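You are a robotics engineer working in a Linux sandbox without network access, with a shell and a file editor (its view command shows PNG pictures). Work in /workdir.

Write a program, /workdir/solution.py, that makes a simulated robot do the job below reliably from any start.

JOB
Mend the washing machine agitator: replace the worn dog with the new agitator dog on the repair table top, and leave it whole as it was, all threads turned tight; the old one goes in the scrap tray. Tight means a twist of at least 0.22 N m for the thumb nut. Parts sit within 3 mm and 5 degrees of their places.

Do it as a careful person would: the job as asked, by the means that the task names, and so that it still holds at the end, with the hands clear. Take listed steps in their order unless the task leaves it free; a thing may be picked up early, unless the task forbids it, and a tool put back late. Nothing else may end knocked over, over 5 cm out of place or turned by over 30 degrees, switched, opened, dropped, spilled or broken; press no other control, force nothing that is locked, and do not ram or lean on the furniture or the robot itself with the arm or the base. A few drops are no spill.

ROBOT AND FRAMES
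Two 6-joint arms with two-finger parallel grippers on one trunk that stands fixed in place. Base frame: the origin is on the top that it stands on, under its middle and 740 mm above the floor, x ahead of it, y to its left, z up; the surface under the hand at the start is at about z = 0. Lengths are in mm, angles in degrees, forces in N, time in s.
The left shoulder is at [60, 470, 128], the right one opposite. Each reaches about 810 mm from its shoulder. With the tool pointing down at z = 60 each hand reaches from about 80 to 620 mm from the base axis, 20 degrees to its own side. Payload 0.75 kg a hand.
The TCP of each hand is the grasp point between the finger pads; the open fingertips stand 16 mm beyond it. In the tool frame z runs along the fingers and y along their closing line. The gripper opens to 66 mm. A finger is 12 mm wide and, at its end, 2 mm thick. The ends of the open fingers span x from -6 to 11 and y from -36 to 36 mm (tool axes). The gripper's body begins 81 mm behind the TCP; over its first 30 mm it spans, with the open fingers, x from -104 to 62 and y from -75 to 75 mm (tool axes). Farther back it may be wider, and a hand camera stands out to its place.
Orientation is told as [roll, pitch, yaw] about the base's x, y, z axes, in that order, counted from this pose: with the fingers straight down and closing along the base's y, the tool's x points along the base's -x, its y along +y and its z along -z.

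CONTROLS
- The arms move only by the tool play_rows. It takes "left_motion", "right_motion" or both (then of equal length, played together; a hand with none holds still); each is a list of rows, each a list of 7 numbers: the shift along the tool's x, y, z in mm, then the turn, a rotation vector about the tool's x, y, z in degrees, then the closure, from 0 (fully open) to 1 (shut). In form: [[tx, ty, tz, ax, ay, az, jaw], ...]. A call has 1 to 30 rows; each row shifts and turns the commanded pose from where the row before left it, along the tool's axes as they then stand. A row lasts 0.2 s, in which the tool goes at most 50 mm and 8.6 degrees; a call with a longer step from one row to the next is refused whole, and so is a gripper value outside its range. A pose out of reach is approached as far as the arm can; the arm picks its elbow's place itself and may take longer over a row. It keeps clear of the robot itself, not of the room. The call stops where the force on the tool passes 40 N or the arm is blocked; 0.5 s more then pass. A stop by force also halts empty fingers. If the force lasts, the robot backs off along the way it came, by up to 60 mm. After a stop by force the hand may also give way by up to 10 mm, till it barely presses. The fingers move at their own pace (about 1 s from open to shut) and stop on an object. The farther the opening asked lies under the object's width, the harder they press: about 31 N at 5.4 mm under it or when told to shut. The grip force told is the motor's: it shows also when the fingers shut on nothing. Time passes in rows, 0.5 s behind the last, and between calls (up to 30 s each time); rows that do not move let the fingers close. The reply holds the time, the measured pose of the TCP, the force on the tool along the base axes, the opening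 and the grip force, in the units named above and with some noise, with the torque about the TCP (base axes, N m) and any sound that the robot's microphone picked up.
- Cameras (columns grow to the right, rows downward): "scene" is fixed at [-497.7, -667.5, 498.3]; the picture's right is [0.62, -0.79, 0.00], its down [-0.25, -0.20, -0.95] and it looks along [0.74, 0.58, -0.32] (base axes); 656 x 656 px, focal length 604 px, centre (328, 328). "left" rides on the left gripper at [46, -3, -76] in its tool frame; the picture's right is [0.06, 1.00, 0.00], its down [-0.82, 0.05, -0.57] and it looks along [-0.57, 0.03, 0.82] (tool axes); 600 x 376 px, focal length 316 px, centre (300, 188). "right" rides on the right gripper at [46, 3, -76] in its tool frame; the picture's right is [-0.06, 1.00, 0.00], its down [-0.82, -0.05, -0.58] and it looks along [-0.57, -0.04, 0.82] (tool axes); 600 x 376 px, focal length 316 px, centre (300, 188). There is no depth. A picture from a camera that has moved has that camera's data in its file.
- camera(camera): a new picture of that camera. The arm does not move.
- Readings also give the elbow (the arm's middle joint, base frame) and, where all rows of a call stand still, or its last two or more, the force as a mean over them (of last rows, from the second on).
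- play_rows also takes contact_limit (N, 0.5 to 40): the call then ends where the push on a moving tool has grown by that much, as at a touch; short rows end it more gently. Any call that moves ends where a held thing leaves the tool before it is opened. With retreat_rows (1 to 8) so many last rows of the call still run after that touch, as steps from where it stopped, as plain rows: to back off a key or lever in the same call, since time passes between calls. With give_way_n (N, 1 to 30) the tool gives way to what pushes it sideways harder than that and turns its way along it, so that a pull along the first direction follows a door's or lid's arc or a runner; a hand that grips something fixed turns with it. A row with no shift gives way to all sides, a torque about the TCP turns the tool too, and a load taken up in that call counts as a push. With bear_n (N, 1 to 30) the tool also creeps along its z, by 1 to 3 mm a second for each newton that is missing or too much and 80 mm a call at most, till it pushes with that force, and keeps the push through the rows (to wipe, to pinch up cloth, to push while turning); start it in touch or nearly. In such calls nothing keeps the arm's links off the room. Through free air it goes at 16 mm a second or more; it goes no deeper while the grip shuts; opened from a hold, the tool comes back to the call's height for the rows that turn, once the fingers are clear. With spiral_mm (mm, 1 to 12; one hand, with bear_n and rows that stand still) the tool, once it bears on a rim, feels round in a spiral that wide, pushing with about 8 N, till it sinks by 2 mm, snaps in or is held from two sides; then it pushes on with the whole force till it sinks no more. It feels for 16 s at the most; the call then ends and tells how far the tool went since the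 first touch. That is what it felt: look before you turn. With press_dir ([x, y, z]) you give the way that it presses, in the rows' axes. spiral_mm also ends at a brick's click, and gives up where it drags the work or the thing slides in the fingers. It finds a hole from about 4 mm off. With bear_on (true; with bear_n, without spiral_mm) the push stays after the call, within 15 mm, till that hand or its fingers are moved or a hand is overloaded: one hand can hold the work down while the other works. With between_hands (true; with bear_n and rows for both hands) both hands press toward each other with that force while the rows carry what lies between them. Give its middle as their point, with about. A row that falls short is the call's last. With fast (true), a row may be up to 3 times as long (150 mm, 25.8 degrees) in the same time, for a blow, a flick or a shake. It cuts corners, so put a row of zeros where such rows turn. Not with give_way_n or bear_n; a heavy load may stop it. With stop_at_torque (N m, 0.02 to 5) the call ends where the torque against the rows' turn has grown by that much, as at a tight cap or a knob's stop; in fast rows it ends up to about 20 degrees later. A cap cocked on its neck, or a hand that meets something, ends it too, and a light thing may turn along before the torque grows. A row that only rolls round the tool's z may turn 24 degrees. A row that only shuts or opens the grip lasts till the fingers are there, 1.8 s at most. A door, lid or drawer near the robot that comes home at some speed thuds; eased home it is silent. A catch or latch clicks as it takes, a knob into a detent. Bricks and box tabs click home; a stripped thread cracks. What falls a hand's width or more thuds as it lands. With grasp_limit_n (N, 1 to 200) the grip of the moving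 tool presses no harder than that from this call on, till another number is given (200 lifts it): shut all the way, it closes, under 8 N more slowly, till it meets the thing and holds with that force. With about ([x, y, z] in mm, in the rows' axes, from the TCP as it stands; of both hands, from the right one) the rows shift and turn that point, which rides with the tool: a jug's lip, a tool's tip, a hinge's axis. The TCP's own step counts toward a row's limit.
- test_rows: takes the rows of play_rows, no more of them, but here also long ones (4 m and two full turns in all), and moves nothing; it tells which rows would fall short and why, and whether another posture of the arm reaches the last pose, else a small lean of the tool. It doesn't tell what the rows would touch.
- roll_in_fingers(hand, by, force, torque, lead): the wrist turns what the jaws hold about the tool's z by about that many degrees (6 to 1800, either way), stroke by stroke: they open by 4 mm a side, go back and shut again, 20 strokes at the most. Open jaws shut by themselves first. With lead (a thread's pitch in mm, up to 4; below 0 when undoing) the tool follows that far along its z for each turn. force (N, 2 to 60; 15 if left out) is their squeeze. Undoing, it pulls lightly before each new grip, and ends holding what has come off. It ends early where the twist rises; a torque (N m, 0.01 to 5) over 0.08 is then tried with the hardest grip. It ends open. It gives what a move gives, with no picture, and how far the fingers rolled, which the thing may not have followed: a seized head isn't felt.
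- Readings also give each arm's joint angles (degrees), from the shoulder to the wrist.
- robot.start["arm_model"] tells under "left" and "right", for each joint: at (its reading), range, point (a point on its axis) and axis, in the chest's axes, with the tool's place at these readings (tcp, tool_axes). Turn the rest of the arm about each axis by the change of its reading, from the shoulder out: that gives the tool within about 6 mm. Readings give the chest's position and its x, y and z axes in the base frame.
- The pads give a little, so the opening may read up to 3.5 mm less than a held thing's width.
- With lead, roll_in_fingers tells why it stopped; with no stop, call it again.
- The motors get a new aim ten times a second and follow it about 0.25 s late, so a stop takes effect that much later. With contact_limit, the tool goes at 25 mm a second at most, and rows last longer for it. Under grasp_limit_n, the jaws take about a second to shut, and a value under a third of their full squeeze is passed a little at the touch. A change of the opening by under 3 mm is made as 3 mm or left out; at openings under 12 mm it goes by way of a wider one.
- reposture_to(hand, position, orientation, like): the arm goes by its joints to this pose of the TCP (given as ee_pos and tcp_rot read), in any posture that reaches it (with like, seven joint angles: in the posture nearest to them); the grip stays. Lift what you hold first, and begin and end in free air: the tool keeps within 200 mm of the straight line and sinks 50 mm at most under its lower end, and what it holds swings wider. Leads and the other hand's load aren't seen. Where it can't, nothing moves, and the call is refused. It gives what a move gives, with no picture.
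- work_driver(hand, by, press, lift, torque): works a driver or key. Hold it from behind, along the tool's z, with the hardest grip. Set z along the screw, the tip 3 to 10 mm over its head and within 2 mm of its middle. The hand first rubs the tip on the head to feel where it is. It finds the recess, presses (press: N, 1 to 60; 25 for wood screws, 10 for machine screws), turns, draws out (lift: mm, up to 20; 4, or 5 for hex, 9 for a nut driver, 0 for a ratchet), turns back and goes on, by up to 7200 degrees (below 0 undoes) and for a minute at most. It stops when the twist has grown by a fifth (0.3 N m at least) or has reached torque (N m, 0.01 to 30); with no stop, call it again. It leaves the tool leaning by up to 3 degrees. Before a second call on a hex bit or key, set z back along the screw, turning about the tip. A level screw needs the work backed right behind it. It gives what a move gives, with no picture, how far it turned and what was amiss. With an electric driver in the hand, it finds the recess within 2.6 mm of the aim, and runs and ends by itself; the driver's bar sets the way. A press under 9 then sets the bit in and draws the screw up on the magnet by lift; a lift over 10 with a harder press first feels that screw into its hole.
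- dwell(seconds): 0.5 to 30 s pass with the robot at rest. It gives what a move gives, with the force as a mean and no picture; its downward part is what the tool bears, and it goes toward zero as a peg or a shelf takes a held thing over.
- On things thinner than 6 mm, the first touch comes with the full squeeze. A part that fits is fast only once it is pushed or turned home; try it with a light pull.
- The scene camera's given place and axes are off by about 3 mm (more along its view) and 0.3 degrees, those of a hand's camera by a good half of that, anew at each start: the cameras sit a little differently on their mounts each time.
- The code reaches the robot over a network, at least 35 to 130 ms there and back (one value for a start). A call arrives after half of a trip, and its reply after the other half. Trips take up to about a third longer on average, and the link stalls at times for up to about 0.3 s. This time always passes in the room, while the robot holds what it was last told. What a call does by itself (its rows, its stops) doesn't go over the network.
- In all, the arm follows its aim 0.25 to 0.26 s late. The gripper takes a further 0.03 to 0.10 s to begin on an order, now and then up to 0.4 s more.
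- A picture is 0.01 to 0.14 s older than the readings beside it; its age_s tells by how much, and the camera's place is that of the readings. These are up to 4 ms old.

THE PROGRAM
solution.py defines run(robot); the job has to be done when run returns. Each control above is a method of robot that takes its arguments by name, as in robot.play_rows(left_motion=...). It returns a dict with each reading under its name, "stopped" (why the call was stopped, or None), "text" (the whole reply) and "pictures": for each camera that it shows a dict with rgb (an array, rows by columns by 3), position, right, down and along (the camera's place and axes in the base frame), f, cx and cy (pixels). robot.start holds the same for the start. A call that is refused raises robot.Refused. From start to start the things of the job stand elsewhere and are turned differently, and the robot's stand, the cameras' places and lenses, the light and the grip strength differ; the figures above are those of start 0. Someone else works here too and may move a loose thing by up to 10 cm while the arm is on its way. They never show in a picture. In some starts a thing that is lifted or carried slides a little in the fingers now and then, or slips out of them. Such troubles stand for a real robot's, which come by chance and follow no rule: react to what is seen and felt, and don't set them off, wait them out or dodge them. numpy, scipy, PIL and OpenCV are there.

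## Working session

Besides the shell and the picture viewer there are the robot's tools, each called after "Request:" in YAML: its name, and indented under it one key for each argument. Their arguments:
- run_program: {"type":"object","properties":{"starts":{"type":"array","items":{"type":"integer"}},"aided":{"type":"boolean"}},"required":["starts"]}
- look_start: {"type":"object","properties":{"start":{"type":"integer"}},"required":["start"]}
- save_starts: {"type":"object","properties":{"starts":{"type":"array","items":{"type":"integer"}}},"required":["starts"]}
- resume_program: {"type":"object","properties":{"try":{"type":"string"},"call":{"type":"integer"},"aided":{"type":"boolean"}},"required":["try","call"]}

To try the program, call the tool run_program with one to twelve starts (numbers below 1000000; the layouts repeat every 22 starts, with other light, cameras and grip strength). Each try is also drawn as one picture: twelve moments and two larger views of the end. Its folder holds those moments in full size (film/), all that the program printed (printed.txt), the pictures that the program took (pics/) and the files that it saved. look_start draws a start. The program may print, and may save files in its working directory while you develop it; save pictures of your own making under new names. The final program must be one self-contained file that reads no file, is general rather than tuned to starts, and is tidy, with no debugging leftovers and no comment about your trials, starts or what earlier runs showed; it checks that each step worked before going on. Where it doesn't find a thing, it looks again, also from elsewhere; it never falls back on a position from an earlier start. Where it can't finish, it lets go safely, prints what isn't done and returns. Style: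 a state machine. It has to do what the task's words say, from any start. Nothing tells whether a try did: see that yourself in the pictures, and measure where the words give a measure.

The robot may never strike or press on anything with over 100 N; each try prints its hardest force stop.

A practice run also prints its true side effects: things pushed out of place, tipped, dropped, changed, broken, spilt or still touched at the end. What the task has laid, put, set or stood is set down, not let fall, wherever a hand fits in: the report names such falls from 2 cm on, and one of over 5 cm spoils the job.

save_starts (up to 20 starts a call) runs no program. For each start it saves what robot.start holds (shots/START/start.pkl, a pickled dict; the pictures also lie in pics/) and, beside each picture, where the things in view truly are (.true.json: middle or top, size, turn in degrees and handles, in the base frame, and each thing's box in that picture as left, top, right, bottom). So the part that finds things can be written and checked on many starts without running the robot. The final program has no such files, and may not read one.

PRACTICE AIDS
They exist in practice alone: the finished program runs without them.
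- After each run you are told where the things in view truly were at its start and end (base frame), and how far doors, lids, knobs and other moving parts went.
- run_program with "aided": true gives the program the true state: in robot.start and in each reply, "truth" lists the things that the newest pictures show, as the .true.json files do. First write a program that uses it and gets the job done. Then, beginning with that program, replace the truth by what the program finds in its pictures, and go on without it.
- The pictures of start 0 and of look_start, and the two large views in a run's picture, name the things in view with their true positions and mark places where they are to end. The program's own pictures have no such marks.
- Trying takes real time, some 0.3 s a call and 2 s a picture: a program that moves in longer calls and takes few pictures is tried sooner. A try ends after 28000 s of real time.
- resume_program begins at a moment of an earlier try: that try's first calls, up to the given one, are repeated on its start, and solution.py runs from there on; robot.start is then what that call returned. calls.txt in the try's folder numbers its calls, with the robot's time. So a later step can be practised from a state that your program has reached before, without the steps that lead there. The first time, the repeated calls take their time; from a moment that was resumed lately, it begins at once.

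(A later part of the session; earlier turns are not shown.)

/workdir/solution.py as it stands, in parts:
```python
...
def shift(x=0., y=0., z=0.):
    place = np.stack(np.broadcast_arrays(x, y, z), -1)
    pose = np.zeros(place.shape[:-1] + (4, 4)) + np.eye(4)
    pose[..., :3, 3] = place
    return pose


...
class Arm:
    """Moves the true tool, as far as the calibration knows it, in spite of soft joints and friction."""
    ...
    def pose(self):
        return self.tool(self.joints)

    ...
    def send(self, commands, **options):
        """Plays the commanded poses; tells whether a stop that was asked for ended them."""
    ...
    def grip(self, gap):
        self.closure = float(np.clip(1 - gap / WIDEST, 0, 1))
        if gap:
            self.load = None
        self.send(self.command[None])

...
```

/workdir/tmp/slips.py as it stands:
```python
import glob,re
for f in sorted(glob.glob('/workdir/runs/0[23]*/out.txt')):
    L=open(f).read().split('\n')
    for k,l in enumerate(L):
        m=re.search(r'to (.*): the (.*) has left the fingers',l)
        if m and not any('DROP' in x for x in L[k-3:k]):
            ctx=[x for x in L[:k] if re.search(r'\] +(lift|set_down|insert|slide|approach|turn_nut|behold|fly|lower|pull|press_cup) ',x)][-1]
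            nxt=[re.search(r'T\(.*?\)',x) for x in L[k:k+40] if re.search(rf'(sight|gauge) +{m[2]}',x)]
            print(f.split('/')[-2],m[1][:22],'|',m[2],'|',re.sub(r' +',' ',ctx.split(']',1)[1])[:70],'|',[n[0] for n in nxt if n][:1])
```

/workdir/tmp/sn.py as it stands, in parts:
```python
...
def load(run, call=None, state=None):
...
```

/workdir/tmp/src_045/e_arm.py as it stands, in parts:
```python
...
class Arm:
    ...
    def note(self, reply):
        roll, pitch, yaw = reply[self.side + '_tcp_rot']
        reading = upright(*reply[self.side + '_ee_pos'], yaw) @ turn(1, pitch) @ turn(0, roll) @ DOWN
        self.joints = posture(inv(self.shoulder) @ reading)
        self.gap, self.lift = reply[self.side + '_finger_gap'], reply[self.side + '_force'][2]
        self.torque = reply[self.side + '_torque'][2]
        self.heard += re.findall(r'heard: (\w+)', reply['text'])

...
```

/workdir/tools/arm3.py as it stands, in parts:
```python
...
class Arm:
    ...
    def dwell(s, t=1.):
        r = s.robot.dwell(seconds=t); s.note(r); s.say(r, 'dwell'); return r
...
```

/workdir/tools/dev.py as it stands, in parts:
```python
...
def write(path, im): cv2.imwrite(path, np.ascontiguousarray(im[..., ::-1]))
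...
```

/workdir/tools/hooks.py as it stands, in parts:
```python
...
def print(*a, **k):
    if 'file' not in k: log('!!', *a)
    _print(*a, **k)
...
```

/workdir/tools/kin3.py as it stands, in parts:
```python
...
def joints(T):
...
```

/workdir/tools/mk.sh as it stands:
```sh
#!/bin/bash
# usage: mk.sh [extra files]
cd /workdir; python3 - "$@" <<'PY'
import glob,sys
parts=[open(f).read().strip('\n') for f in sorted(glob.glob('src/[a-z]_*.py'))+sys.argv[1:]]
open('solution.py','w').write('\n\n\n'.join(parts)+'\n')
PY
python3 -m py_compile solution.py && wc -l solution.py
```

```bash
cd /workdir; cat > tmp/pg.py <<'PY'
import sys,cv2,numpy as np,glob,json
run=sys.argv[1]; cols=int(sys.argv[2]); sc=float(sys.argv[3]); ims=[]
for n in sys.argv[4:]:
    for f in sorted(glob.glob(f'/workdir/runs/{run}/pics/{int(n):03d}_*.png')):
        im=cv2.imread(f)[::-1,::-1].copy(); im=cv2.resize(im,None,fx=sc,fy=sc,interpolation=cv2.INTER_AREA)
        p=json.load(open(f[:-3]+'json'))['position']
        cv2.putText(im,f'{n} {np.round(p).astype(int).tolist()}',(4,16),0,.5,(0,255,0),1); ims.append(im)
while len(ims)%cols: ims.append(ims[0]*0)
cv2.imwrite('/workdir/tmp/m.png',np.vstack([np.hstack(ims[i:i+cols]) for i in range(0,len(ims),cols)]))
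PY
python3 tmp/pg.py 046_start206 3 0.7 239 242 258 263 271 281 288 290 293; cp tmp/m.png tmp/m1.png; python3 tmp/pg.py 046_start210 3 0.7 508 512 520 529 537 539 542 544 547; sed -n 225,256p runs/046_start206/calls.txt | tr '\n' ';'; echo; sed -n 485,520p runs/046_start210/calls.txt | tr '\n' ';'
```

```text
225 384.8 s camera;226 386.2 s play_rows;227 389.7 s play_rows;228 395.3 s play_rows;229 395.3 s camera;230 397.1 s play_rows;231 398.4 s play_rows;232 399.2 s play_rows;233 400.0 s play_rows;234 400.8 s play_rows;235 401.5 s play_rows;236 402.3 s play_rows;237 402.4 s camera;238 404.0 s play_rows;239 405.4 s play_rows;240 406.8 s play_rows;241 408.1 s play_rows;242 408.9 s play_rows;243 409.7 s play_rows;244 410.5 s play_rows;245 411.6 s play_rows;246 413.8 s play_rows;247 413.9 s camera;248 416.2 s play_rows;249 417.2 s play_rows;250 418.6 s play_rows;251 419.3 s play_rows;252 421.4 s play_rows;253 421.4 s camera;254 426.8 s play_rows;255 427.1 s camera;256 433.8 s play_rows;
485 716.6 s camera;486 720.2 s play_rows;487 721.5 s play_rows;488 722.9 s play_rows;489 723.8 s play_rows;490 724.8 s play_rows;491 727.2 s play_rows;492 727.2 s camera;493 735.1 s play_rows;494 735.1 s camera;495 744.7 s play_rows;496 748.2 s play_rows;497 748.3 s camera;498 754.8 s play_rows;499 755.0 s camera;500 764.4 s play_rows;501 764.5 s camera;502 770.6 s play_rows;503 770.6 s camera;504 778.1 s play_rows;505 778.1 s camera;506 788.3 s play_rows;507 789.2 s play_rows;508 789.2 s camera;509 798.5 s play_rows;510 798.5 s camera;511 806.1 s play_rows;512 806.1 s camera;513 814.7 s play_rows;514 814.7 s camera;515 824.7 s play_rows;516 825.9 s play_rows;517 825.9 s camera;518 833.4 s play_rows;519 833.5 s camera;520 842.0 s play_rows;
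```

View /workdir/tmp/m1.png

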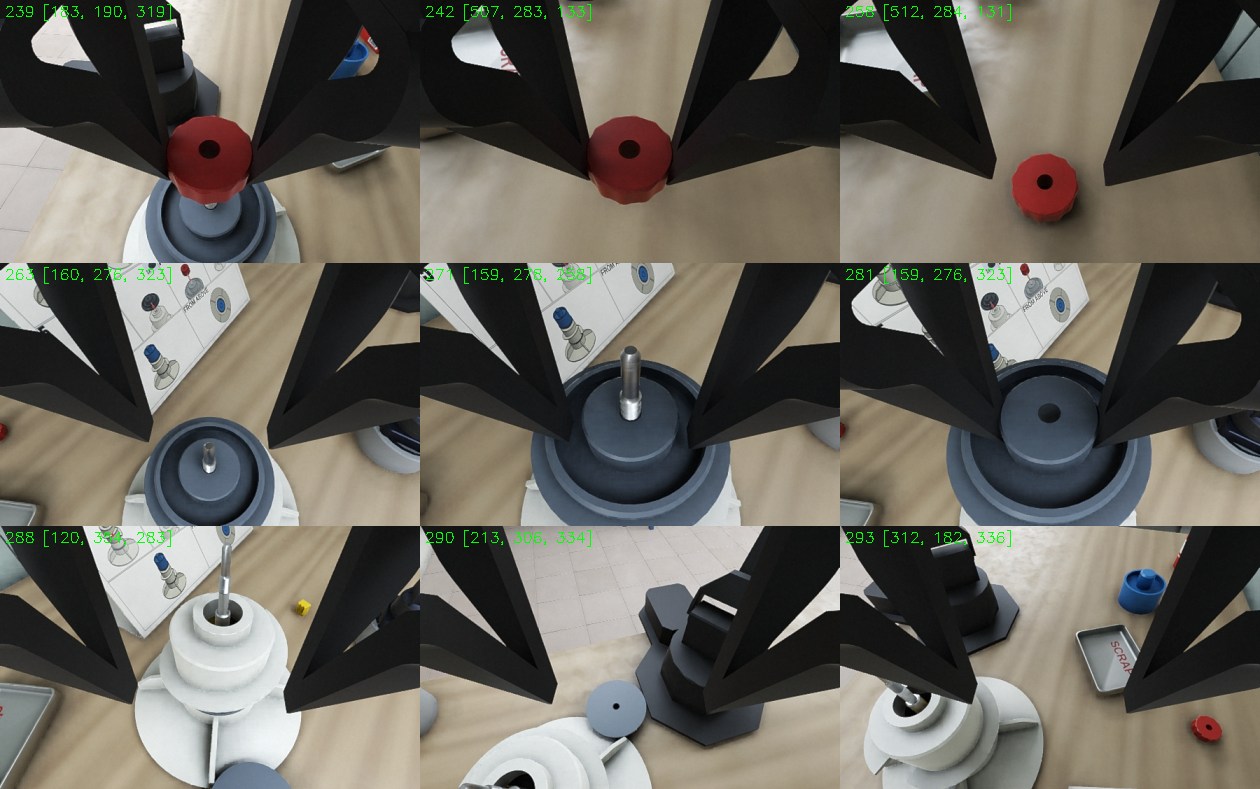

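View /workdir/tmp/m.png

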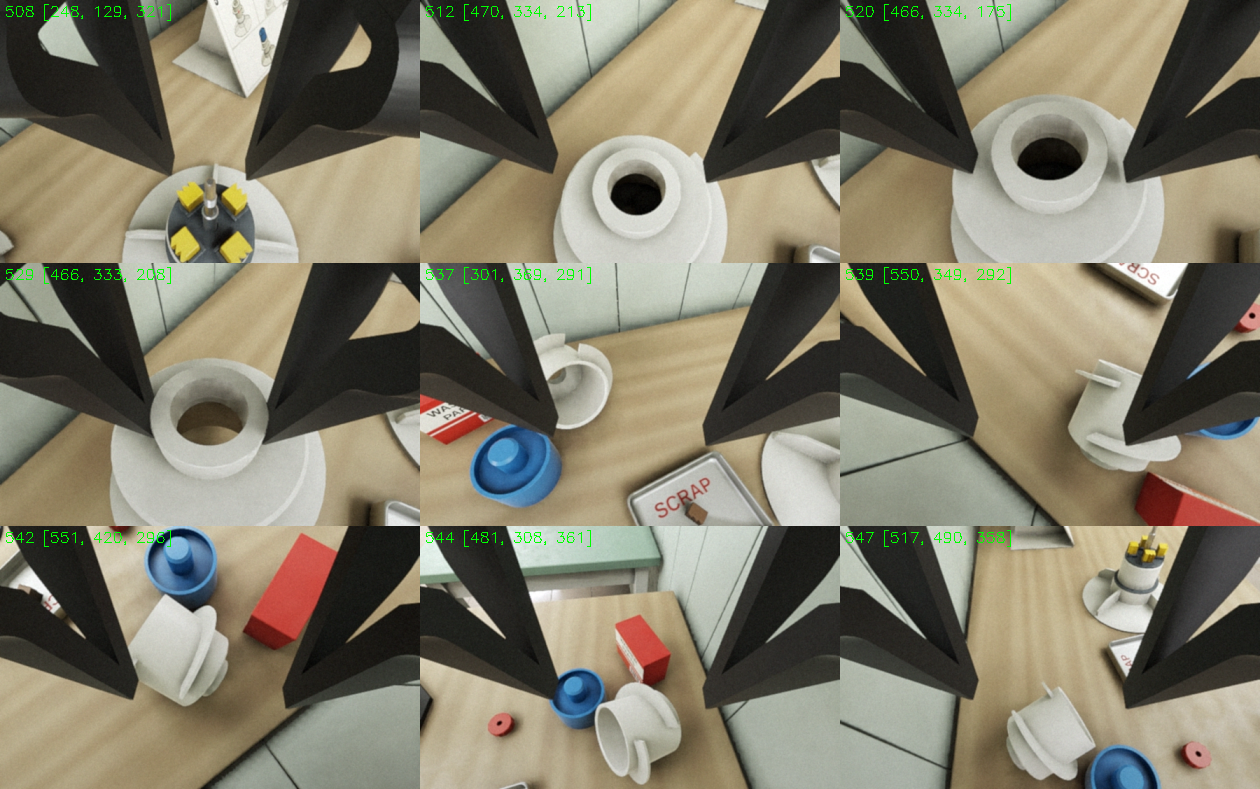

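```bash
cd /workdir; sed -i 's#runs/0\[23\]\*#runs/0*#' tmp/slips.py; python3 tmp/slips.py; ls runs | sed 's/_start.*//' | uniq -c | tr '\n' ';'; grep -l "left the fingers" runs/*/printed.txt | tr '\n' ' '; grep -c "" /dev/null; ls -d runs/0[2-4]* | wc -l
```

```text
030_start12 take off the cup | cup |  set_down left (415.0,450.0,0.0|120.0,0.0) | ['T(124,246,-6|-140,90)']
033_start1 take off the cup | cup |  pull 25.0 -> True F -3.4 (141.2,232.7,241.1|-119.8,15.0) | ['T(142,231,163|-85,0)']
033_start2 take off the sleeve | sleeve |  set_down right (415.0,-225.0,0.0|-0.0,0.0) | ['T(413,-220,0|-89,0)']
034_start16 take off the retainer | retainer |  set_down left (490.0,525.0,0.0|120.0,0.0) | ['T(486,457,0|30,0)']
035_start16 take off the cup | cup |  set_down left (415.0,600.0,0.0|60.0,0.0) | ['T(443,513,0|-24,0)']
035_start2 unscrew the nut | nut |  set_down right (190.0,-600.0,0.0|60.0,0.0) | ['T(197,-593,0|-102,0)']
036_start1 take off the cup | cup |  set_down left (515.0,600.0,0.0|180.0,0.0) | ['T(442,435,0|38,0)']
036_start19 unscrew the nut | nut |  behold nut change [ 0.32 0.37 -1.55 -0.42 0.15 -0. ] hold [ 0.5 0.37  | ['T(232,-310,0|-90,180)']
      1 003;      1 004;      1 005;      4 006;      1 007;      4 008;      1 009;      1 010;      1 011;      1 012;      1 013;      1 014;      3 015;      1 016;      1 017;      1 018;      1 019;      1 020;      1 021;     11 022;     11 023;      2 024;      1 025;      1 026;      1 027;      1 028;      8 029;     12 030;      1 031;      1 032;     12 033;     12 034;     12 035;     12 036;     12 037;      1 038;      1 039;      1 040;      1 041;      1 042;      1 043;      1 044;     12 045;     12 046;runs/030_start12/printed.txt runs/033_start1/printed.txt runs/033_start2/printed.txt runs/034_start12/printed.txt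 runs/034_start13/printed.txt runs/034_start15/printed.txt runs/034_start16/printed.txt runs/034_start19/printed.txt runs/034_start2/printed.txt runs/034_start20/printed.txt runs/034_start3/printed.txt runs/034_start6/printed.txt runs/034_start7/printed.txt runs/034_start9/printed.txt runs/035_start1/printed.txt runs/035_start12/printed.txt runs/035_start13/printed.txt runs/035_start15/printed.txt runs/035_start16/printed.txt runs/035_start19/printed.txt runs/035_start2/printed.txt runs/035_start20/printed.txt runs/035_start3/printed.txt runs/035_start6/printed.txt runs/035_start7/printed.txt runs/035_start9/printed.txt runs/036_start1/printed.txt runs/036_start12/printed.txt runs/036_start15/printed.txt runs/036_start19/printed.txt runs/036_start20/printed.txt runs/036_start3/printed.txt runs/036_start4/printed.txt runs/036_start6/printed.txt runs/036_start7/printed.txt runs/036_start9/printed.txt runs/046_start206/printed.txt runs/046_start210/printed.txt 0
143
```

```bash
cd /workdir; ls runs/046_start207/pics/*.png | sed 's/.*\///' | tr '\n' ' ' | cut -c1-900; echo; sed -n 60,175p runs/046_start207/calls.txt | sed 's/ s play_rows//' | tr '\n' ';'; echo; grep -h -A3 "pull  *25" runs/045*/out.txt | grep -v "^--" | grep -B0 "pull" | awk '{print $5,$6,$7,$8,$9}' | sort | uniq -c | sort -k4 | head -5;  for r in runs/045*; do echo $r; grep -n -m1 -A8 "take_off cup" $r/out.txt >/dev/null; awk '/STATE CUP_OFF/,/STATE SLIDE_OUT/' $r/out.txt | grep -E "heard|pull|grip 0|!!" | cut -c1-150; done
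```

```text
000_left.png 000_right.png 000_scene.png 004_left.png 006_left.png 009_left.png 011_left.png 014_left.png 016_left.png 022_right.png 024_right.png 027_right.png 029_right.png 032_right.png 034_right.png 037_right.png 040_right.png 044_right.png 047_right.png 052_left.png 055_left.png 058_left.png 062_left.png 067_right.png 071_left.png 075_right.png 079_right.png 086_right.png 105_right.png 109_right.png 119_right.png 144_right.png 147_right.png 156_right.png 164_right.png 169_right.png 183_right.png 187_right.png 196_right.png 203_right.png 207_right.png 209_right.png 213_right.png 215_right.png 217_right.png 219_right.png 223_right.png 229_right.png 238_right.png 247_right.png 258_right.png 271_right.png 281_right.png 292_right.png 305_right.png 315_right.png 319_right.png 332_right.png 336_right.png 345_right.png 353_right.png 357_right.png 371_right.png 374_right.png 382_right.png 39

60 176.3;61 177.1;62 177.9;63 178.9;64 179.0 s camera;65 180.6;66 181.4;67 182.3;68 183.1;69 183.9;70 184.8;71 185.7;72 186.5;73 187.3;74 189.1;75 189.9;76 190.8;77 192.0;78 194.2;79 195.3;80 196.1;81 198.6;82 198.7 s camera;83 200.9;84 203.3;85 203.4 s camera;86 205.3;87 206.7;88 208.2;89 209.0;90 209.8;91 210.6;92 211.5;93 212.3;94 212.4 s camera;95 214.2;96 215.6;97 217.1;98 218.5;99 219.9;100 221.2;101 222.0;102 222.8;103 223.7;104 224.6;105 225.5;106 226.4;107 227.2;108 228.0;109 230.2;110 231.1;111 231.9;112 233.2;113 235.5;114 236.5;115 237.3;116 239.8;117 239.9 s camera;118 242.0;119 245.4;120 245.5 s camera;121 247.4;122 248.8;123 250.2;124 251.1;125 251.9;126 252.7;127 253.5;128 253.7 s camera;129 255.3;130 256.1;131 256.9;132 257.8;133 258.6;134 259.9;135 261.9;136 262.0 s camera;137 264.0;138 267.0;139 269.6;140 269.7 s camera;141 271.2;142 272.2;143 273.1;144 273.9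;145 274.7;146 275.6;147 276.4;148 277.2;149 278.1;150 278.9;151 279.9;152 281.7;153 281.9 s camera;154 283.0;155 286.5;156 288.3;157 288.4 s camera;158 290.0;159 291.5;160 292.3;161 293.2;162 294.0;163 294.8;164 295.7;165 295.8 s camera;166 297.4;167 299.0;168 300.2;169 301.1;170 302.1;171 304.1;172 304.3 s camera;173 305.6;174 308.6;175 308.7 s camera;
    106     
      1 25.0 -> True F -1.1
      1 25.0 -> True F -1.3
      1 25.0 -> True F -2.2
      1 25.0 -> True F -2.3
runs/045_start103
[67 t179 r318]   grip 0.0 -> 28.6 (215.4,-102.6,231.9|60.1,0.2)
[68 t179 r320]   >> heard: pop
[71 t182 r325]   pull 25.0 -> True F -5.2 (213.7,-105.6,243.3|60.0,1.0)
runs/045_start105
[67 t173 r302]    >> heard: pop
[67 t173 r302]   grip 0.0 -> 28.8 (88.3,196.6,233.2|-150.1,29.3)
[70 t175 r308]   pull 25.0 -> True F -3.4 (88.3,197.2,243.5|-150.3,29.2)
runs/045_start112
[63 t160 r291]   grip 0.0 -> 28.6 (84.7,-258.6,233.5|149.8,14.8)
[64 t161 r293]   >> heard: pop
[66 t163 r296]   pull 25.0 -> True F -4.4 (84.8,-259.6,240.8|149.5,14.8)
runs/045_start113
[67 t179 r307]   grip 0.0 -> 28.6 (106.0,227.7,233.0|-149.8,14.9)
[68 t180 r309]   >> heard: pop
[70 t182 r313]   pull 25.0 -> True F -3.6 (105.7,228.7,240.8|-150.0,14.9)
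runs/045_start114
[69 t190 r307]   grip 0.0 -> 28.3 (135.2,-232.9,233.1|120.1,14.5)
[70 t191 r309]   >> heard: pop
[72 t192 r311]   pull 25.0 -> True F -4.3 (134.1,-233.7,243.0|120.2,14.3)
runs/045_start115
[67 t179 r294]   grip 0.0 -> 28.8 (107.6,-214.9,234.1|149.8,14.7)
[68 t180 r296]   >> heard: pop
[70 t181 r299]   pull 25.0 -> True F -3.6 (107.4,-214.1,244.1|149.6,14.9)
runs/045_start116
[69 t189 r312]   grip 0.0 -> 28.7 (249.2,18.1,234.6|-90.1,15.2)
[70 t190 r313]   >> heard: pop
[72 t192 r316]   pull 25.0 -> True F -4.7 (249.2,19.9,244.8|-90.2,14.8)
runs/045_start117
[72 t193 r322]   grip 0.0 -> 28.4 (207.1,243.1,232.8|-60.1,0.1)
[73 t194 r323]   >> heard: pop
[75 t195 r326]   pull 25.0 -> True F -3.9 (206.6,244.1,241.4|-60.2,0.2)
runs/045_start118
[65 t169 r304]   grip 0.0 -> 28.1 (176.1,186.9,232.1|-59.8,0.1)
[66 t170 r306]   >> heard: pop
[68 t171 r309]   pull 25.0 -> True F -5.2 (175.2,188.5,240.3|-59.7,0.6)
runs/045_start119
[67 t180 r320]   grip 0.0 -> 28.6 (200.5,-117.7,233.4|119.9,14.8)
[68 t181 r322]   >> heard: pop
[70 t182 r324]   pull 25.0 -> True F -4.9 (200.3,-119.4,241.8|119.6,14.3)
runs/045_start120
[71 t188 r313]   grip 0.0 -> 28.6 (210.7,226.5,231.8|-59.6,0.6)
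[72 t189 r315]   >> heard: pop
[74 t191 r318]   pull 25.0 -> True F -4.6 (209.7,227.4,239.8|-59.6,0.7)
runs/045_start121
[68 t171 r261]   grip 0.0 -> 28.3 (87.4,235.4,233.4|29.8,30.0)
[69 t172 r263]   >> heard: pop
[72 t174 r267]   pull 25.0 -> True F -4.5 (86.8,235.7,244.5|29.4,30.3)
```

```bash
cd /workdir; python3 tmp/pg.py 046_start207 3 0.7 79 86 105 109 119 144 147 156 164; cat tmp/l.sh; cat tmp/ed2.py; ls tools tmp/*.py | tr '\n' ' '
```

```text
#!/bin/bash
# l.sh run pattern before after [filter]
grep -v "${5:-zzzz}" /workdir/runs/$1/out.txt | grep -m1 -B$3 -A$4 -- "$2" | sed -E 's/ t[0-9]+ r[0-9]+\]/]/; s/ +/ /g; s/,0\.0\)/)/g; s/all\[[0-9.]*\]//' | cut -c1-170
import re
def rep(f, a, b):
    p=[x for x in __import__('glob').glob(f'/workdir/src/{f}_*.py')][0]; s=open(p).read()
    assert s.count(a)==1,(f,a,s.count(a)); open(p,'w').write(s.replace(a,b))
def method(f, name, text):
    p=[x for x in __import__('glob').glob(f'/workdir/src/{f}_*.py')][0]; s=open(p).read()
    m=re.search(rf'\n    def {name}\(.*?(?=\n\n    def |\n\n    @|\n\n\n|\n*\Z)',s,re.S); assert m,name
    open(p,'w').write(s[:m.start()]+('\n'+text.strip('\n') if text else '')+s[m.end()+(0 if text else 1):])
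tmp/b1.py tmp/b2.py tmp/b3.py tmp/bh.py tmp/br.py tmp/cal.py tmp/col.py tmp/cr.py tmp/e.py tmp/e1.py tmp/e2.py tmp/e3.py tmp/e30.py tmp/e31.py tmp/e32.py tmp/e33.py tmp/e34.py tmp/e4.py tmp/e5.py tmp/ed.py tmp/ed2.py tmp/fin.py tmp/fing.py tmp/g.py tmp/geo.py tmp/h1.py tmp/h2.py tmp/h3.py tmp/h4.py tmp/id.py tmp/id2.py tmp/id3.py tmp/id4.py tmp/lay.py tmp/ld.py tmp/m.py tmp/maps.py tmp/mv.py tmp/n1.py tmp/n2.py tmp/n3.py tmp/n4.py tmp/n5.py tmp/pg.py tmp/pl.py tmp/q.py tmp/q2.py tmp/r1.py tmp/r2.py tmp/raw.py tmp/ribs.py tmp/slips.py tmp/sn.py tmp/solution_024.py tmp/sv.py tmp/t.py tmp/t1.py tmp/t10.py tmp/t11.py tmp/t2.py tmp/t3.py tmp/t4.py tmp/t5.py tmp/t6.py tmp/t7.py tmp/t8.py tmp/t9.py tmp/tb.py tmp/top.py tmp/tq.py tmp/w1.py tmp/w2.py tmp/w3.py tmp/x1.py tmp/x2.py tmp/x_j1.py tmp/z.py tmp/z2.py tmp/z3.py  tools: arm3.py crop.py dev.py drop.py e1.py e10.py e11.py e12.py e13.py e14.py e15.py e16.py e2.py e3.py e4.py e5.py e6.py e7.py e8.py e9.py fit1.py hooks.py kin3.py lib0.py lib1.py lib2.py lib3.py mk.sh mkx.sh mont.py plot.py s0.py s1.py vis1.py x1.py x2.py x_base.py 
```

View /workdir/tmp/m.png

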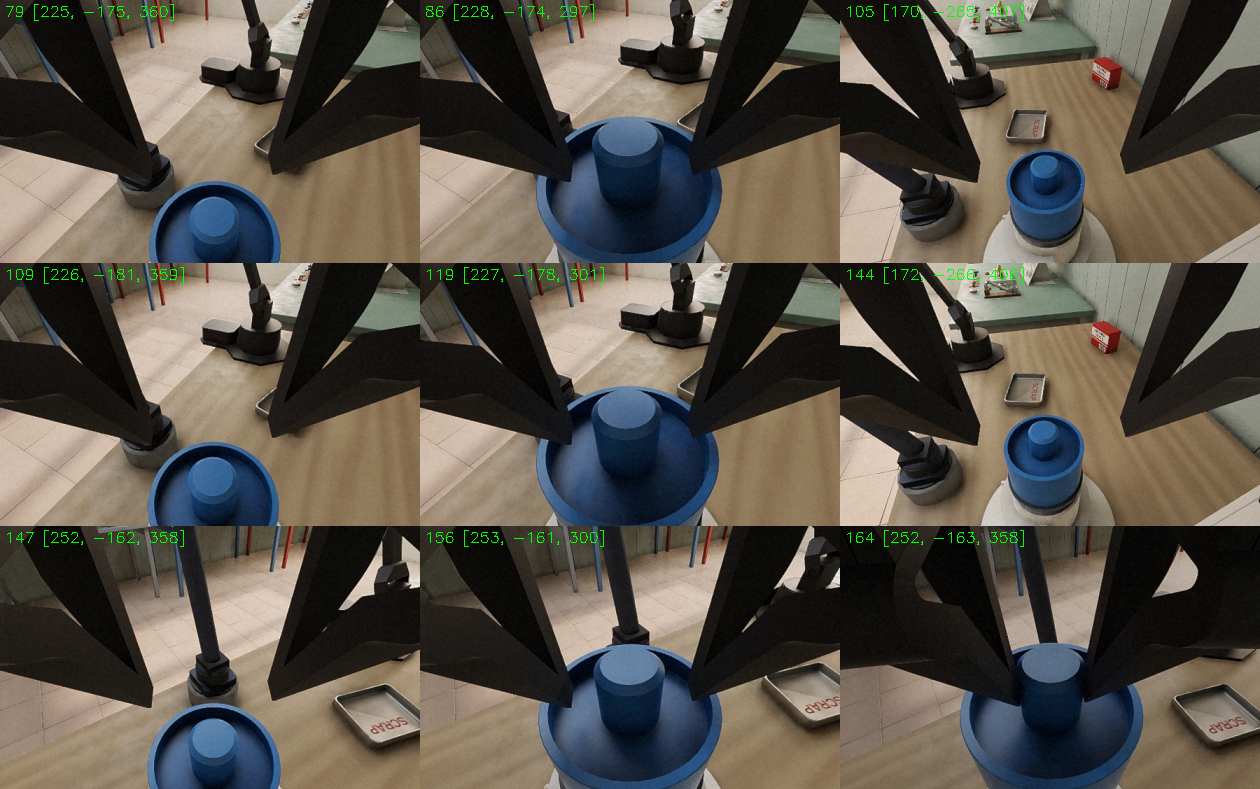

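```bash
cd /workdir; cp solution.py tmp/solution_046.py; cat > tools/x_cup.py <<'PY'
def run(robot):
    print(robot.start['text'][:600])
    arm = Arm(robot, 'right')
    def show(tag): print(tag, arm.pose[:3, 3].round(1), 'F', arm.lift, 'gap', arm.gap, arm.heard); arm.heard.clear()
    show('start'); arm.grip(0); show('grip')
    for k in range(10):
        arm.send((shift(z=3) @ arm.command)[None]); show(f'up {3*k+3}')
    robot.camera(camera='scene'); robot.camera(camera='right')
PY
tools/mk.sh tools/x_cup.py
```

```text
1845 solution.py
```

Request:
resume_program:
  try: "046_start207"
  call: 65
  aided: true

```text
start 207: the program crashed; ended at 181 s after 0 calls; force stops 0; side effects: ag cup is still touched; picture: runs/047_start207/film.png
truly, at the start (base frame, mm): agitator base middle [197.0, -115.0, 105.0], turned -95.0 degrees; thrust ring middle [197.0, -115.0, 57.0], turned -95.0 degrees; agitator dog middle [200.0, -362.0, 11.0], turned -146.0 degrees; auger sleeve middle [197.0, -115.0, 108.0], turned -95.0 degrees; retainer plate middle [197.0, -115.0, 166.0], turned -95.0 degrees; softener cup middle [197.0, -115.0, 198.0], turned -95.0 degrees; scrap top [212.0, 225.0, 4.0], turned -107.0 degrees; leaflet middle [443.0, -407.0, 133.0], turned -87.0 degrees; washer parts box middle [530.0, 420.0, 40.0], turned -78.0 degrees; scrap tray middle [212.0, 225.0, 11.0], turned -107.0 degrees
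truly, at the end (base frame, mm): agitator base middle [197.0, -115.0, 105.0], turned -95.0 degrees; thrust ring middle [197.0, -115.0, 57.0], turned -95.0 degrees; agitator dog middle [200.0, -362.0, 11.0], turned -146.0 degrees; auger sleeve middle [197.0, -115.0, 108.0], turned -95.0 degrees; retainer plate middle [197.0, -115.0, 166.0], turned -95.0 degrees; softener cup middle [197.0, -114.0, 198.0], turned -95.0 degrees; leaflet middle [443.0, -407.0, 133.0], turned -87.0 degrees; scrap tray middle [212.0, 225.0, 11.0], turned -107.0 degrees; washer parts box middle [530.0, 420.0, 40.0], turned -78.0 degrees
t: 180.6
left_ee_pos: [256.3, 471.5, 359.9]
left_tcp_rot: [0.9, 1.9, 1.9]
left_force: [0.0, 0.3, -0.5]
left_mean force: [-0.26, 0.02, -0.05]
left_torque: [-0.01, -0.01, 0.0]
left_finger_gap: 65.9
left_gripper_force: 0.1
left_joint angles: [0.5, -23.7, 0.0, 87.4, -1.0, 118.2, 1.9]
left_elbow: [-5.9, 471.2, 427.0]
right_ee_pos: [199.4, -115.9, 234.7]
right_tcp_rot: [0.2, -14.6, 117.4]
right_force: [1.5, 2.8, 0.3]
right_mean force: [2.61, 3.98, 1.0]
right_torque: [0.08, -0.15, 0.02]
right_finger_gap: 28.6
right_gripper_force: 33.4
right_joint angles: [62.2, -1.8, 0.0, 92.1, 12.1, 81.6, -56.2]
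rig
Traceback (most recent call last):
  File "solution.py", line 1840, in run
    arm = Arm(robot, 'right')
  File "solution.py", line 552, in __init__
    self.mount = inv(self.shoulder @ links(self.joints)[2]) @ camera_pose(robot.start['pictures'][side])
                                                                          ~~~~~~~~~~~~~~~~~~~~~~~^^^^^^
KeyError: 'right'
```

```bash
cd /workdir; cat > tools/x_cup.py <<'PY'
def mk(robot, side):
    d = dict(position=[0, 0, 0], right=[1, 0, 0], down=[0, 1, 0], along=[0, 0, 1])
    robot.start['pictures'] = {side: d}
    return Arm(robot, side)
def run(robot):
    print([l for l in robot.start['text'].split('\n') if 'heard' in l])
    arm = mk(robot, 'right'); arm.closure = 1.
    def show(tag): print(tag, arm.pose[:3, 3].round(1), 'F', arm.lift, 'gap', arm.gap, arm.heard); arm.heard.clear()
    show('start')
    for k in range(12):
        arm.send((shift(z=3) @ arm.command)[None]); show(f'up {3*k+3}')
    print([(o['name'], o['foot_top_z']) for o in robot.camera(camera='scene')['truth'] if 'foot_top_z' in o and ('base' in o['name'] or 'cup' in o['name'])])
PY
tools/mk.sh tools/x_cup.py
```

```text
1849 solution.py
```

Request:
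resume_program:
  try: "046_start207"
  call: 65
  aided: true

```text
start 207: the program ran to its end; ended at 191 s after 13 calls; force stops 0; side effects: ag cup is still touched; picture: runs/048_start207/film.png
truly, at the start (base frame, mm): agitator base middle [197.0, -115.0, 105.0], turned -95.0 degrees; thrust ring middle [197.0, -115.0, 57.0], turned -95.0 degrees; agitator dog middle [200.0, -362.0, 11.0], turned -146.0 degrees; auger sleeve middle [197.0, -115.0, 108.0], turned -95.0 degrees; retainer plate middle [197.0, -115.0, 166.0], turned -95.0 degrees; softener cup middle [197.0, -115.0, 198.0], turned -95.0 degrees; scrap top [212.0, 225.0, 4.0], turned -107.0 degrees; leaflet middle [443.0, -407.0, 133.0], turned -87.0 degrees; washer parts box middle [530.0, 420.0, 40.0], turned -78.0 degrees; scrap tray middle [212.0, 225.0, 11.0], turned -107.0 degrees
truly, at the end (base frame, mm): agitator base middle [194.0, -122.0, 130.0], turned -94.0 degrees; thrust ring middle [193.0, -122.0, 82.0], turned -94.0 degrees; agitator dog middle [200.0, -362.0, 11.0], turned -146.0 degrees; auger sleeve middle [194.0, -122.0, 133.0], turned -94.0 degrees; retainer plate middle [195.0, -121.0, 190.0], turned -94.0 degrees; softener cup middle [195.0, -121.0, 223.0], turned -94.0 degrees; leaflet middle [443.0, -407.0, 133.0], turned -87.0 degrees; washer parts box middle [530.0, 420.0, 40.0], turned -78.0 degrees; scrap tray middle [212.0, 225.0, 11.0], turned -107.0 degrees
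['heard: pop']
start [ 199.3 -115.7  234.8] F 0.3 gap 28.6 ['pop']
up 3 [ 198.6 -116.4  235.1] F -4.9 gap 28.6 []
up 6 [ 198.3 -118.1  235.3] F -10.8 gap 28.6 ['snap']
up 9 [ 197.5 -120.7  235.2] F -14.9 gap 28.3 []
up 12 [ 196.9 -121.7  235.9] F -16.9 gap 28.3 []
up 15 [ 196.8 -122.2  238.4] F -17.7 gap 28.3 []
up 18 [ 197.  -122.   240.7] F -18.2 gap 28.3 []
up 21 [ 197.4 -121.5  244.3] F -17.4 gap 28.3 []
up 24 [ 197.5 -121.5  247.5] F -18.1 gap 28.3 []
up 27 [ 197.3 -121.5  250.3] F -19.0 gap 28.3 []
up 30 [ 197.5 -121.1  253.8] F -18.5 gap 28.3 []
up 33 [ 197.8 -121.1  256.6] F -18.3 gap 28.3 []
up 36 [ 197.6 -121.4  260.2] F -18.7 gap 28.3 []
[('agitator base', [21.0, 238.0]), ('softener cup', [185.0, 261.0])]
```

```bash
cd /workdir; grep -E "heard|pull|grip 0|!!|STATE" runs/037_start105/out.txt | cut -c1-150 | head -50; for r in 038 039 040 041 042 043 044; do echo == $r; ls -d runs/${r}_*; head -c 1500 runs/${r}_*/printed.txt; done; grep -c "heard: pop" runs/0[34]*/out.txt | grep -v ":1$" | grep -v ":0$"
```

```text
[0 t0 r0] STATE CALIBRATE cpu 0 mem 99
[45 t106 r179] STATE SURVEY cpu 13 mem 281
[54 t132 r230] STATE CUP_OFF cpu 23 mem 296
[69 t162 r271]    >> heard: pop
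[69 t162 r271]   grip 0.0 -> 28.8 (87.7,196.9,233.8|-150.0,30.1)
[70 t162 r273]    >> heard: snap
[77 t169 r297]   pull 25.0 -> False F 6.6 (90.4,198.9,233.9|-149.7,29.2)
[77 t169 r297] !! While trying to take off the cup: the cup is stuck.
[85 t178 r315] STATE CUP_OFF cpu 24 mem 296
[101 t197 r341]   grip 0.0 -> 28.8 (89.9,198.0,233.9|-150.0,29.8)
[109 t204 r368]   pull 25.0 -> False F 6.5 (91.9,199.1,234.2|-150.1,29.2)
[109 t204 r368] !! While trying to take off the cup: the cup is stuck.
[117 t214 r385] STATE CUP_OFF cpu 25 mem 296
[130 t228 r406]   grip 0.0 -> 28.5 (92.0,199.3,233.1|-150.0,29.9)
[138 t236 r432]   pull 25.0 -> False F 8.1 (93.4,201.5,233.2|-149.7,29.4)
[138 t236 r432] !! While trying to take off the cup: the cup is stuck.
[146 t245 r448] STATE CUP_OFF cpu 26 mem 296
[159 t260 r471]   grip 0.0 -> 28.5 (93.6,201.7,233.0|-150.1,29.8)
[167 t267 r497]   pull 25.0 -> False F 4.0 (95.4,203.6,233.1|-150.2,29.1)
[167 t267 r497] !! While trying to take off the cup: the cup is stuck.
[175 t277 r511] STATE CUP_OFF cpu 27 mem 296
[189 t293 r532]   grip 0.0 -> 28.5 (95.7,203.1,233.2|-149.8,29.6)
[197 t300 r552]   pull 25.0 -> False F 7.8 (96.5,205.4,233.1|-149.8,29.1)
[197 t300 r552] !! While trying to take off the cup: the cup is stuck.
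[205 t310 r565] STATE CUP_OFF cpu 29 mem 303
[218 t325 r583]   grip 0.0 -> 28.5 (96.5,205.0,233.3|-149.7,29.7)
[226 t332 r601]   pull 25.0 -> False F 4.8 (98.3,206.9,233.2|-149.7,29.1)
[226 t332 r601] !! While trying to take off the cup: the cup is stuck.
[233 t345 r615] !! Not done: take off the cup; slide the agitator to where a hand can work on it; unscrew the nut; take off the retainer; take off the
== 038
runs/038_start105
== 039
runs/039_start105
== 040
runs/040_start105
== 041
runs/041_start105
grip 161.7 [99.8, 211.5, 221.3] [-1.3, 0.6, -0.5] 28.8 ['heard: poptaken'] None agitat [83.0, 201.0, 105.0] soften [83.0, 201.0, 198.0]
dwell 163.4 [99.8, 211.4, 221.5] [-0.4, 1.6, -1.0] 28.8 [] None agitat [83.0, 201.0, 105.0] soften [83.0, 201.0, 198.0]
dwell 165.1 [99.8, 211.4, 221.6] [0.9, 1.1, -0.3] 28.8 [] None agitat [83.0, 201.0, 105.0] soften [83.0, 201.0, 198.0]
up 166.0 [100.0, 211.4, 223.4] [-0.5, 1.7, -4.3] 28.8 [] None agitat [83.0, 201.0, 105.0] soften [83.0, 201.0, 200.0]
up 166.9 [99.7, 211.7, 226.9] [0.5, 0.9, -4.4] 28.8 [] None agitat [83.0, 201.0, 105.0] soften [83.0, 201.0, 204.0]
up 167.8 [99.6, 212.0, 230.5] [0.1, -1.4, -3.9] 28.8 [] None agitat [83.0, 201.0, 105.0] soften [82.0, 202.0, 207.0]
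== 042
runs/042_start105
up 15 197.7 [102.5, 218.0, 225.6] [-3.0, 5.2, -17.1] 28.8 [] None agitat [85.0, 210.0, 109.0] soften [86.0, 208.0, 201.0]
down 201.3 [104.3, 213.9, 222.0] [0.7, 2.4, 2.9] 28.8 [] None agitat [88.0, 203.0, 105.0] soften [88.0, 203.0, 198.0]
up 25 202.2 [103.9, 216.4, 235.9] [-1.5, 4.0, -18.0] 28.8 [] None agitat [86.0, 209.0, 119.0] soften [87.0, 207.0, 212.0]
down 205.9 [105.4, 213.5, 222.5] [1.1, 0.3, -1.4] 28.8 [] None agitat [89.0, 203.0, 105.0] soften [89.0, 203.0, 198.0]
up 35 206.8 [104.5, 217.1, 246.0] [-1.5, 3.3, -17.6] 28.8 [] None agitat [87.0, 210.0, 129.0] soften [87.0, 208.0, 222.0]
down 210.5 [106.4, 212.2, 222.5] [3.5, -0.9, 3.5] 28.8 [] None agitat [90.0, 202.0, 105.0] soften [90.0, 202.0, 198.0]
up 49 211.4 [106.6, 215.5, 258.8] [-3.1, 4.2, -16.3] 28.8 [] None agitat [89.0, 209.0, 142.0] soften [89.0, 207.0, 235.0]
down 215.1 [107.7, 211.3, 222.5] [2.1, 1.8, 1.8] 28.5 [] None agitat [92.0, 201.0, 105.0] soften [92.0, 201.0, 198.0]
up 80 216.2 [109.6, 210.0, 238.1] [1.1, -1.4, -12.4] 28.5 [] None agitat [93.0, 202.0, 119.0] soften [93.0, 201.0, 212.0]
down 219.8 [108.1, 210.9, 222.7] [3.9, -0.6, 2.3] 28.5 [] None agitat [92.0, 200.0, 105.0] soften [92.0, 200.0, 198.0]
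up 120 220.9 [111.1, 207.2, 242.8] [1.7, -3.7, -12.9] 28.5 [] None agitat [94.0, 200.0, 123.0] soften [94.0, 198.0, 216.0]
down 224.7 [108.6, 209.9, 222.6] [3.8, -0.7, 3.0] 28.5 [] None agitat [93.0, 199.0, 105.0] soften [93.0, 199.0, 198.0]
== 043
runs/043_start105
up5 197.7 [102.0, 213.2, 221.9] [-2.3, 1.0, -10.1] 28.8 [] None agitat [86.0, 203.0, 105.0] soften [86.0, 203.0, 198.0]
twist 199.2 [103.3, 212.2, 222.2] [2.0, -4.8, -4.8] 28.8 [] None agitat [87.0, 202.0, 105.0] soften [87.0, 202.0, 198.0]
dn 200.1 [103.2, 212.4, 222.1] [3.6, -3.4, 2.8] 28.5 [] None agitat [87.0, 202.0, 105.0] soften [87.0, 202.0, 198.0]
press 201.8 [101.8, 211.1, 220.9] [4.2, 7.5, 30.4] 28.8 [] None agitat [87.0, 200.0, 105.0] soften [87.0, 200.0, 198.0]
unpress 202.7 [102.0, 212.0, 221.5] [-2.2, -0.1, -0.9] 28.8 [] None agitat [86.0, 202.0, 105.0] soften [87.0, 202.0, 198.0]
pull 203.6 [103.9, 217.2, 226.6] [-1.8, 5.1, -18.3] 28.5 [] None agitat [88.0, 209.0, 110.0] soften [88.0, 208.0, 202.0]
dn 205.3 [106.1, 212.3, 222.4] [2.5, 0.7, 3.7] 28.5 [] None agitat [90.0, 202.0, 105.0] soften [90.0, 202.0, 198.0]
lift 206.2 [104.2, 216.4, 227.9] [-1.7, 5.1, -17.7] 28.5 [] None agitat [87.0, 208.0, 111.0] soften [88.0, 207.0, 204.0]
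bump 207.1 [106.8, 211.8, 222.4] [3.4, -1.1, 2.2] 28.5 [] None agitat [91.0, 202.0, 105.0] soften [91.0, 202.0, 198.0]
lift 208.0 [105.0, 214.8, 230.8] [-1.9, 4.4, -18.0] 28.5 [] None agitat [88.0, 207.0, 114.0] soften [88.0, 206.0, 206.0]
bump 208.9 [107.0, 210.4, 222.3] [4.2, 0.8, 1.0] 28.5 [] None agitat [91.0, 201.0, 105.0] soften [91.0, 201.0, 198.0]
lift 209.8 [105.6, 213.5, 234.9] [-0.3, 4.3, -17.5] 28.5 [] None agitat [88.0, 206.0, 118.0] soften [89.0, 205.0, 211.0]
bump 210.7 [106.5, 209.9, 222.3] [3.2, -0.7, 3.4] 28.5 [] Non== 044
runs/044_start0
[('every row is in reach', 530), ("right hand would fall short: row 2 (row 2: the arm would meet the robot's body; short by # mm and # degrees; no clear posture reaches the last pose from here)", 342), ("right hand would fall short: row 2 (row 2: the arm would meet the robot's body; short by # mm and # degrees; no clear posture reaches the last pose from here; it does with the tool turned by [#, #, #] degrees about the base axes)", 152), ('right hand would fall short: row 1, 2 (row 1: joint 6 at its end (1 is at the shoulder); short by # mm and # degrees; another posture of the arm reaches the last pose)', 41), ('right hand would fall short: row 1, 2 (row 1: joint 6 at its end (1 is at the shoulder); short by # mm and # degrees; no clear posture reaches the last pose from here)', 22), ('right hand would fall short: row 1, 2 (row 1: joint 6 at its end (1 is at the shoulder); short by # mm and # degrees; no clear posture reaches the last pose from here; it does with the tool turned by [#, #, #] degrees about the base axes)', 12), ("right hand would fall short: row 1, 2 (row 1: the arm would meet the robot's body; short by # mm and # degrees; no clear posture reaches the last pose from here)", 1)]
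runs/030_start12/out.txt:2
runs/035_start3/out.txt:2
```

Request:
resume_program:
  try: "046_start207"
  call: 129
  aided: true

```text
start 207: the program ran to its end; ended at 265 s after 13 calls; force stops 0; side effects: ag cup is still touched; picture: runs/049_start207/film.png
truly, at the start (base frame, mm): agitator base middle [197.0, -115.0, 105.0], turned -95.0 degrees; thrust ring middle [197.0, -115.0, 57.0], turned -95.0 degrees; agitator dog middle [200.0, -362.0, 11.0], turned -146.0 degrees; auger sleeve middle [197.0, -115.0, 108.0], turned -95.0 degrees; retainer plate middle [197.0, -115.0, 166.0], turned -95.0 degrees; softener cup middle [197.0, -115.0, 198.0], turned -95.0 degrees; scrap top [212.0, 225.0, 4.0], turned -107.0 degrees; leaflet middle [443.0, -407.0, 133.0], turned -87.0 degrees; washer parts box middle [530.0, 420.0, 40.0], turned -78.0 degrees; scrap tray middle [212.0, 225.0, 11.0], turned -107.0 degrees
truly, at the end (base frame, mm): agitator base middle [196.0, -125.0, 105.0], turned -95.0 degrees; thrust ring middle [196.0, -125.0, 57.0], turned -95.0 degrees; agitator dog middle [200.0, -362.0, 11.0], turned -146.0 degrees; auger sleeve middle [196.0, -125.0, 108.0], turned -95.0 degrees; retainer plate middle [196.0, -125.0, 166.0], turned -95.0 degrees; thumb nut middle [196.0, -125.0, 185.0], turned -95.0 degrees; softener cup middle [195.0, -127.0, 235.0], turned -94.0 degrees; scrap top [212.0, 225.0, 4.0], turned -107.0 degrees; leaflet middle [443.0, -407.0, 133.0], turned -87.0 degrees; washer parts box middle [530.0, 420.0, 40.0], turned -78.0 degrees; scrap tray middle [212.0, 225.0, 11.0], turned -107.0 degrees
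[]
start [ 199.4 -124.8  236.9] F 3.3 gap 28.6 []
up 3 [ 199.1 -125.2  236.9] F -1.5 gap 28.6 []
up 6 [ 199.1 -125.7  238.7] F -4.0 gap 28.6 []
up 9 [ 199.3 -126.2  242.1] F -5.2 gap 28.6 []
up 12 [ 198.8 -127.2  245.3] F -4.1 gap 28.6 []
up 15 [ 198.8 -127.1  249.1] F -3.9 gap 28.6 []
up 18 [ 198.6 -127.5  251.2] F -3.9 gap 28.6 []
up 21 [ 198.9 -127.5  255.3] F -5.3 gap 28.6 []
up 24 [ 199.2 -127.5  259.1] F -4.4 gap 28.6 []
up 27 [ 198.9 -127.9  261.7] F -4.5 gap 28.6 []
up 30 [ 198.7 -127.7  265.4] F -4.0 gap 28.6 []
up 33 [ 198.9 -127.7  270.4] F -3.9 gap 28.6 []
up 36 [ 198.8 -128.2  272. ] F -4.6 gap 28.6 []
[('agitator base', [0.0, 210.0]), ('softener cup', [198.0, 271.0])]
```

```bash
cd /workdir; cat > tools/x_cup.py <<'PY'
def mk(robot, side):
    d = dict(position=[0, 0, 0], right=[1, 0, 0], down=[0, 1, 0], along=[0, 0, 1])
    robot.start['pictures'] = {side: d}
    return Arm(robot, side)
def run(robot):
    print([l for l in robot.start['text'].split('\n') if 'heard' in l])
    arm = mk(robot, 'right'); arm.closure = 1.
    def show(tag): print(tag, arm.pose[:3, 3].round(1), arm.joints.round(2), 'F', arm.lift, 'gap', arm.gap, arm.heard); arm.heard.clear()
    show('start')
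    for k in (14, 3, 3):
        arm.send((shift(z=k) @ arm.command)[None]); show(f'up {k}')
    print([(o['name'], o['foot_top_z']) for o in robot.camera(camera='scene')['truth'] if 'foot_top_z' in o and ('base' in o['name'] or 'cup' in o['name'])])
PY
tools/mk.sh tools/x_cup.py
```

```text
1849 solution.py
```

Request:
resume_program:
  try: "046_start207"
  call: 65
  aided: true

```text
start 207: the program ran to its end; ended at 183 s after 4 calls; force stops 0; side effects: ag cup is still touched; picture: runs/050_start207/film.png
truly, at the start (base frame, mm): agitator base middle [197.0, -115.0, 105.0], turned -95.0 degrees; thrust ring middle [197.0, -115.0, 57.0], turned -95.0 degrees; agitator dog middle [200.0, -362.0, 11.0], turned -146.0 degrees; auger sleeve middle [197.0, -115.0, 108.0], turned -95.0 degrees; retainer plate middle [197.0, -115.0, 166.0], turned -95.0 degrees; softener cup middle [197.0, -115.0, 198.0], turned -95.0 degrees; scrap top [212.0, 225.0, 4.0], turned -107.0 degrees; leaflet middle [443.0, -407.0, 133.0], turned -87.0 degrees; washer parts box middle [530.0, 420.0, 40.0], turned -78.0 degrees; scrap tray middle [212.0, 225.0, 11.0], turned -107.0 degrees
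truly, at the end (base frame, mm): agitator base middle [194.0, -122.0, 112.0], turned -94.0 degrees; thrust ring middle [193.0, -123.0, 65.0], turned -94.0 degrees; agitator dog middle [200.0, -362.0, 11.0], turned -146.0 degrees; auger sleeve middle [194.0, -122.0, 115.0], turned -94.0 degrees; retainer plate middle [195.0, -121.0, 173.0], turned -94.0 degrees; softener cup middle [195.0, -121.0, 206.0], turned -94.0 degrees; leaflet middle [443.0, -407.0, 133.0], turned -87.0 degrees; scrap tray middle [212.0, 225.0, 11.0], turned -107.0 degrees; washer parts box middle [530.0, 420.0, 40.0], turned -78.0 degrees
['heard: pop']
start [ 199.3 -115.7  234.8] [ 62.22  -1.79  92.13  12.19  81.56 -56.15] F 0.3 gap 28.6 ['pop']
up 14 [ 197.5 -120.8  237.5] [ 62.22  -1.45  91.01  11.88  84.39 -55.73] F -17.9 gap 28.6 ['snap']
up 3 [ 197.3 -121.5  239.5] [ 62.22  -1.4   90.52  11.82  85.1  -55.62] F -18.1 gap 28.6 []
up 3 [ 197.3 -121.5  242.1] [ 62.22  -1.37  89.99  11.83  85.61 -55.63] F -17.7 gap 28.6 []
[('agitator base', [4.0, 221.0]), ('softener cup', [167.0, 244.0])]
```

```bash
cd /workdir; python3 - <<'PY'
s=open('tools/x_cup.py').read()
s=s.replace("""    for k in (14, 3, 3):
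""","""    print(robot.start['right_force'], robot.start['right_torque'])
    arm.note(robot.dwell(seconds=4)); show('dwell')
    arm.grip(45); show('open'); arm.note(robot.dwell(seconds=1)); show('dwell'); arm.grip(0); show('shut')
    for k in (6, 3, 3, 3):
""")
open('tools/x_cup.py','w').write(s)
PY
tools/mk.sh tools/x_cup.py
```

```text
1852 solution.py
```

Request:
resume_program:
  try: "046_start207"
  call: 65
  aided: true

```text
start 207: the program ran to its end; ended at 193 s after 9 calls; force stops 0; side effects: ag cup is still touched; picture: runs/051_start207/film.png
truly, at the start (base frame, mm): agitator base middle [197.0, -115.0, 105.0], turned -95.0 degrees; thrust ring middle [197.0, -115.0, 57.0], turned -95.0 degrees; agitator dog middle [200.0, -362.0, 11.0], turned -146.0 degrees; auger sleeve middle [197.0, -115.0, 108.0], turned -95.0 degrees; retainer plate middle [197.0, -115.0, 166.0], turned -95.0 degrees; softener cup middle [197.0, -115.0, 198.0], turned -95.0 degrees; scrap top [212.0, 225.0, 4.0], turned -107.0 degrees; leaflet middle [443.0, -407.0, 133.0], turned -87.0 degrees; washer parts box middle [530.0, 420.0, 40.0], turned -78.0 degrees; scrap tray middle [212.0, 225.0, 11.0], turned -107.0 degrees
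truly, at the end (base frame, mm): agitator base middle [196.0, -118.0, 105.0], turned -94.0 degrees; thrust ring middle [196.0, -118.0, 57.0], turned -94.0 degrees; agitator dog middle [200.0, -362.0, 11.0], turned -146.0 degrees; auger sleeve middle [196.0, -118.0, 108.0], turned -94.0 degrees; retainer plate middle [196.0, -118.0, 166.0], turned -94.0 degrees; softener cup middle [196.0, -117.0, 209.0], turned -94.0 degrees; leaflet middle [443.0, -407.0, 133.0], turned -87.0 degrees; scrap tray middle [212.0, 225.0, 11.0], turned -107.0 degrees; washer parts box middle [530.0, 420.0, 40.0], turned -78.0 degrees
['heard: pop']
start [ 199.3 -115.7  234.8] [ 62.22  -1.79  92.13  12.19  81.56 -56.15] F 0.3 gap 28.6 ['pop']
[1.5, 2.8, 0.3] [0.08, -0.15, 0.02]
dwell [ 198.5 -116.   234.9] [ 62.32  -1.82  92.13  12.15  81.71 -56.03] F -0.1 gap 28.6 []
open [ 199.2 -115.2  235. ] [ 62.26  -1.81  92.12  12.22  81.43 -56.11] F 2.1 gap 44.5 ['snap']
dwell [ 199.  -115.3  235. ] [ 62.28  -1.84  92.17  12.21  81.42 -56.09] F 2.2 gap 44.5 []
shut [ 198.5 -115.9  234.8] [ 62.29  -1.86  92.2   12.23  81.6  -55.98] F 3.1 gap 28.6 []
up 6 [ 198.1 -117.8  234.9] [ 62.4   -1.85  92.08  11.85  82.23 -55.99] F -9.9 gap 28.6 []
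up 3 [ 197.4 -118.6  239.7] [ 62.41  -1.89  91.19  11.86  83.38 -55.89] F -3.4 gap 28.6 ['pop']
up 3 [ 197.3 -118.8  243. ] [ 62.4   -1.91  90.58  11.86  84.01 -55.87] F -3.9 gap 28.6 []
up 3 [ 197.6 -117.8  246.8] [ 62.41  -1.87  89.85  11.9   84.42 -55.72] F -3.7 gap 28.6 []
[('agitator base', [0.0, 210.0]), ('softener cup', [172.0, 246.0])]
```

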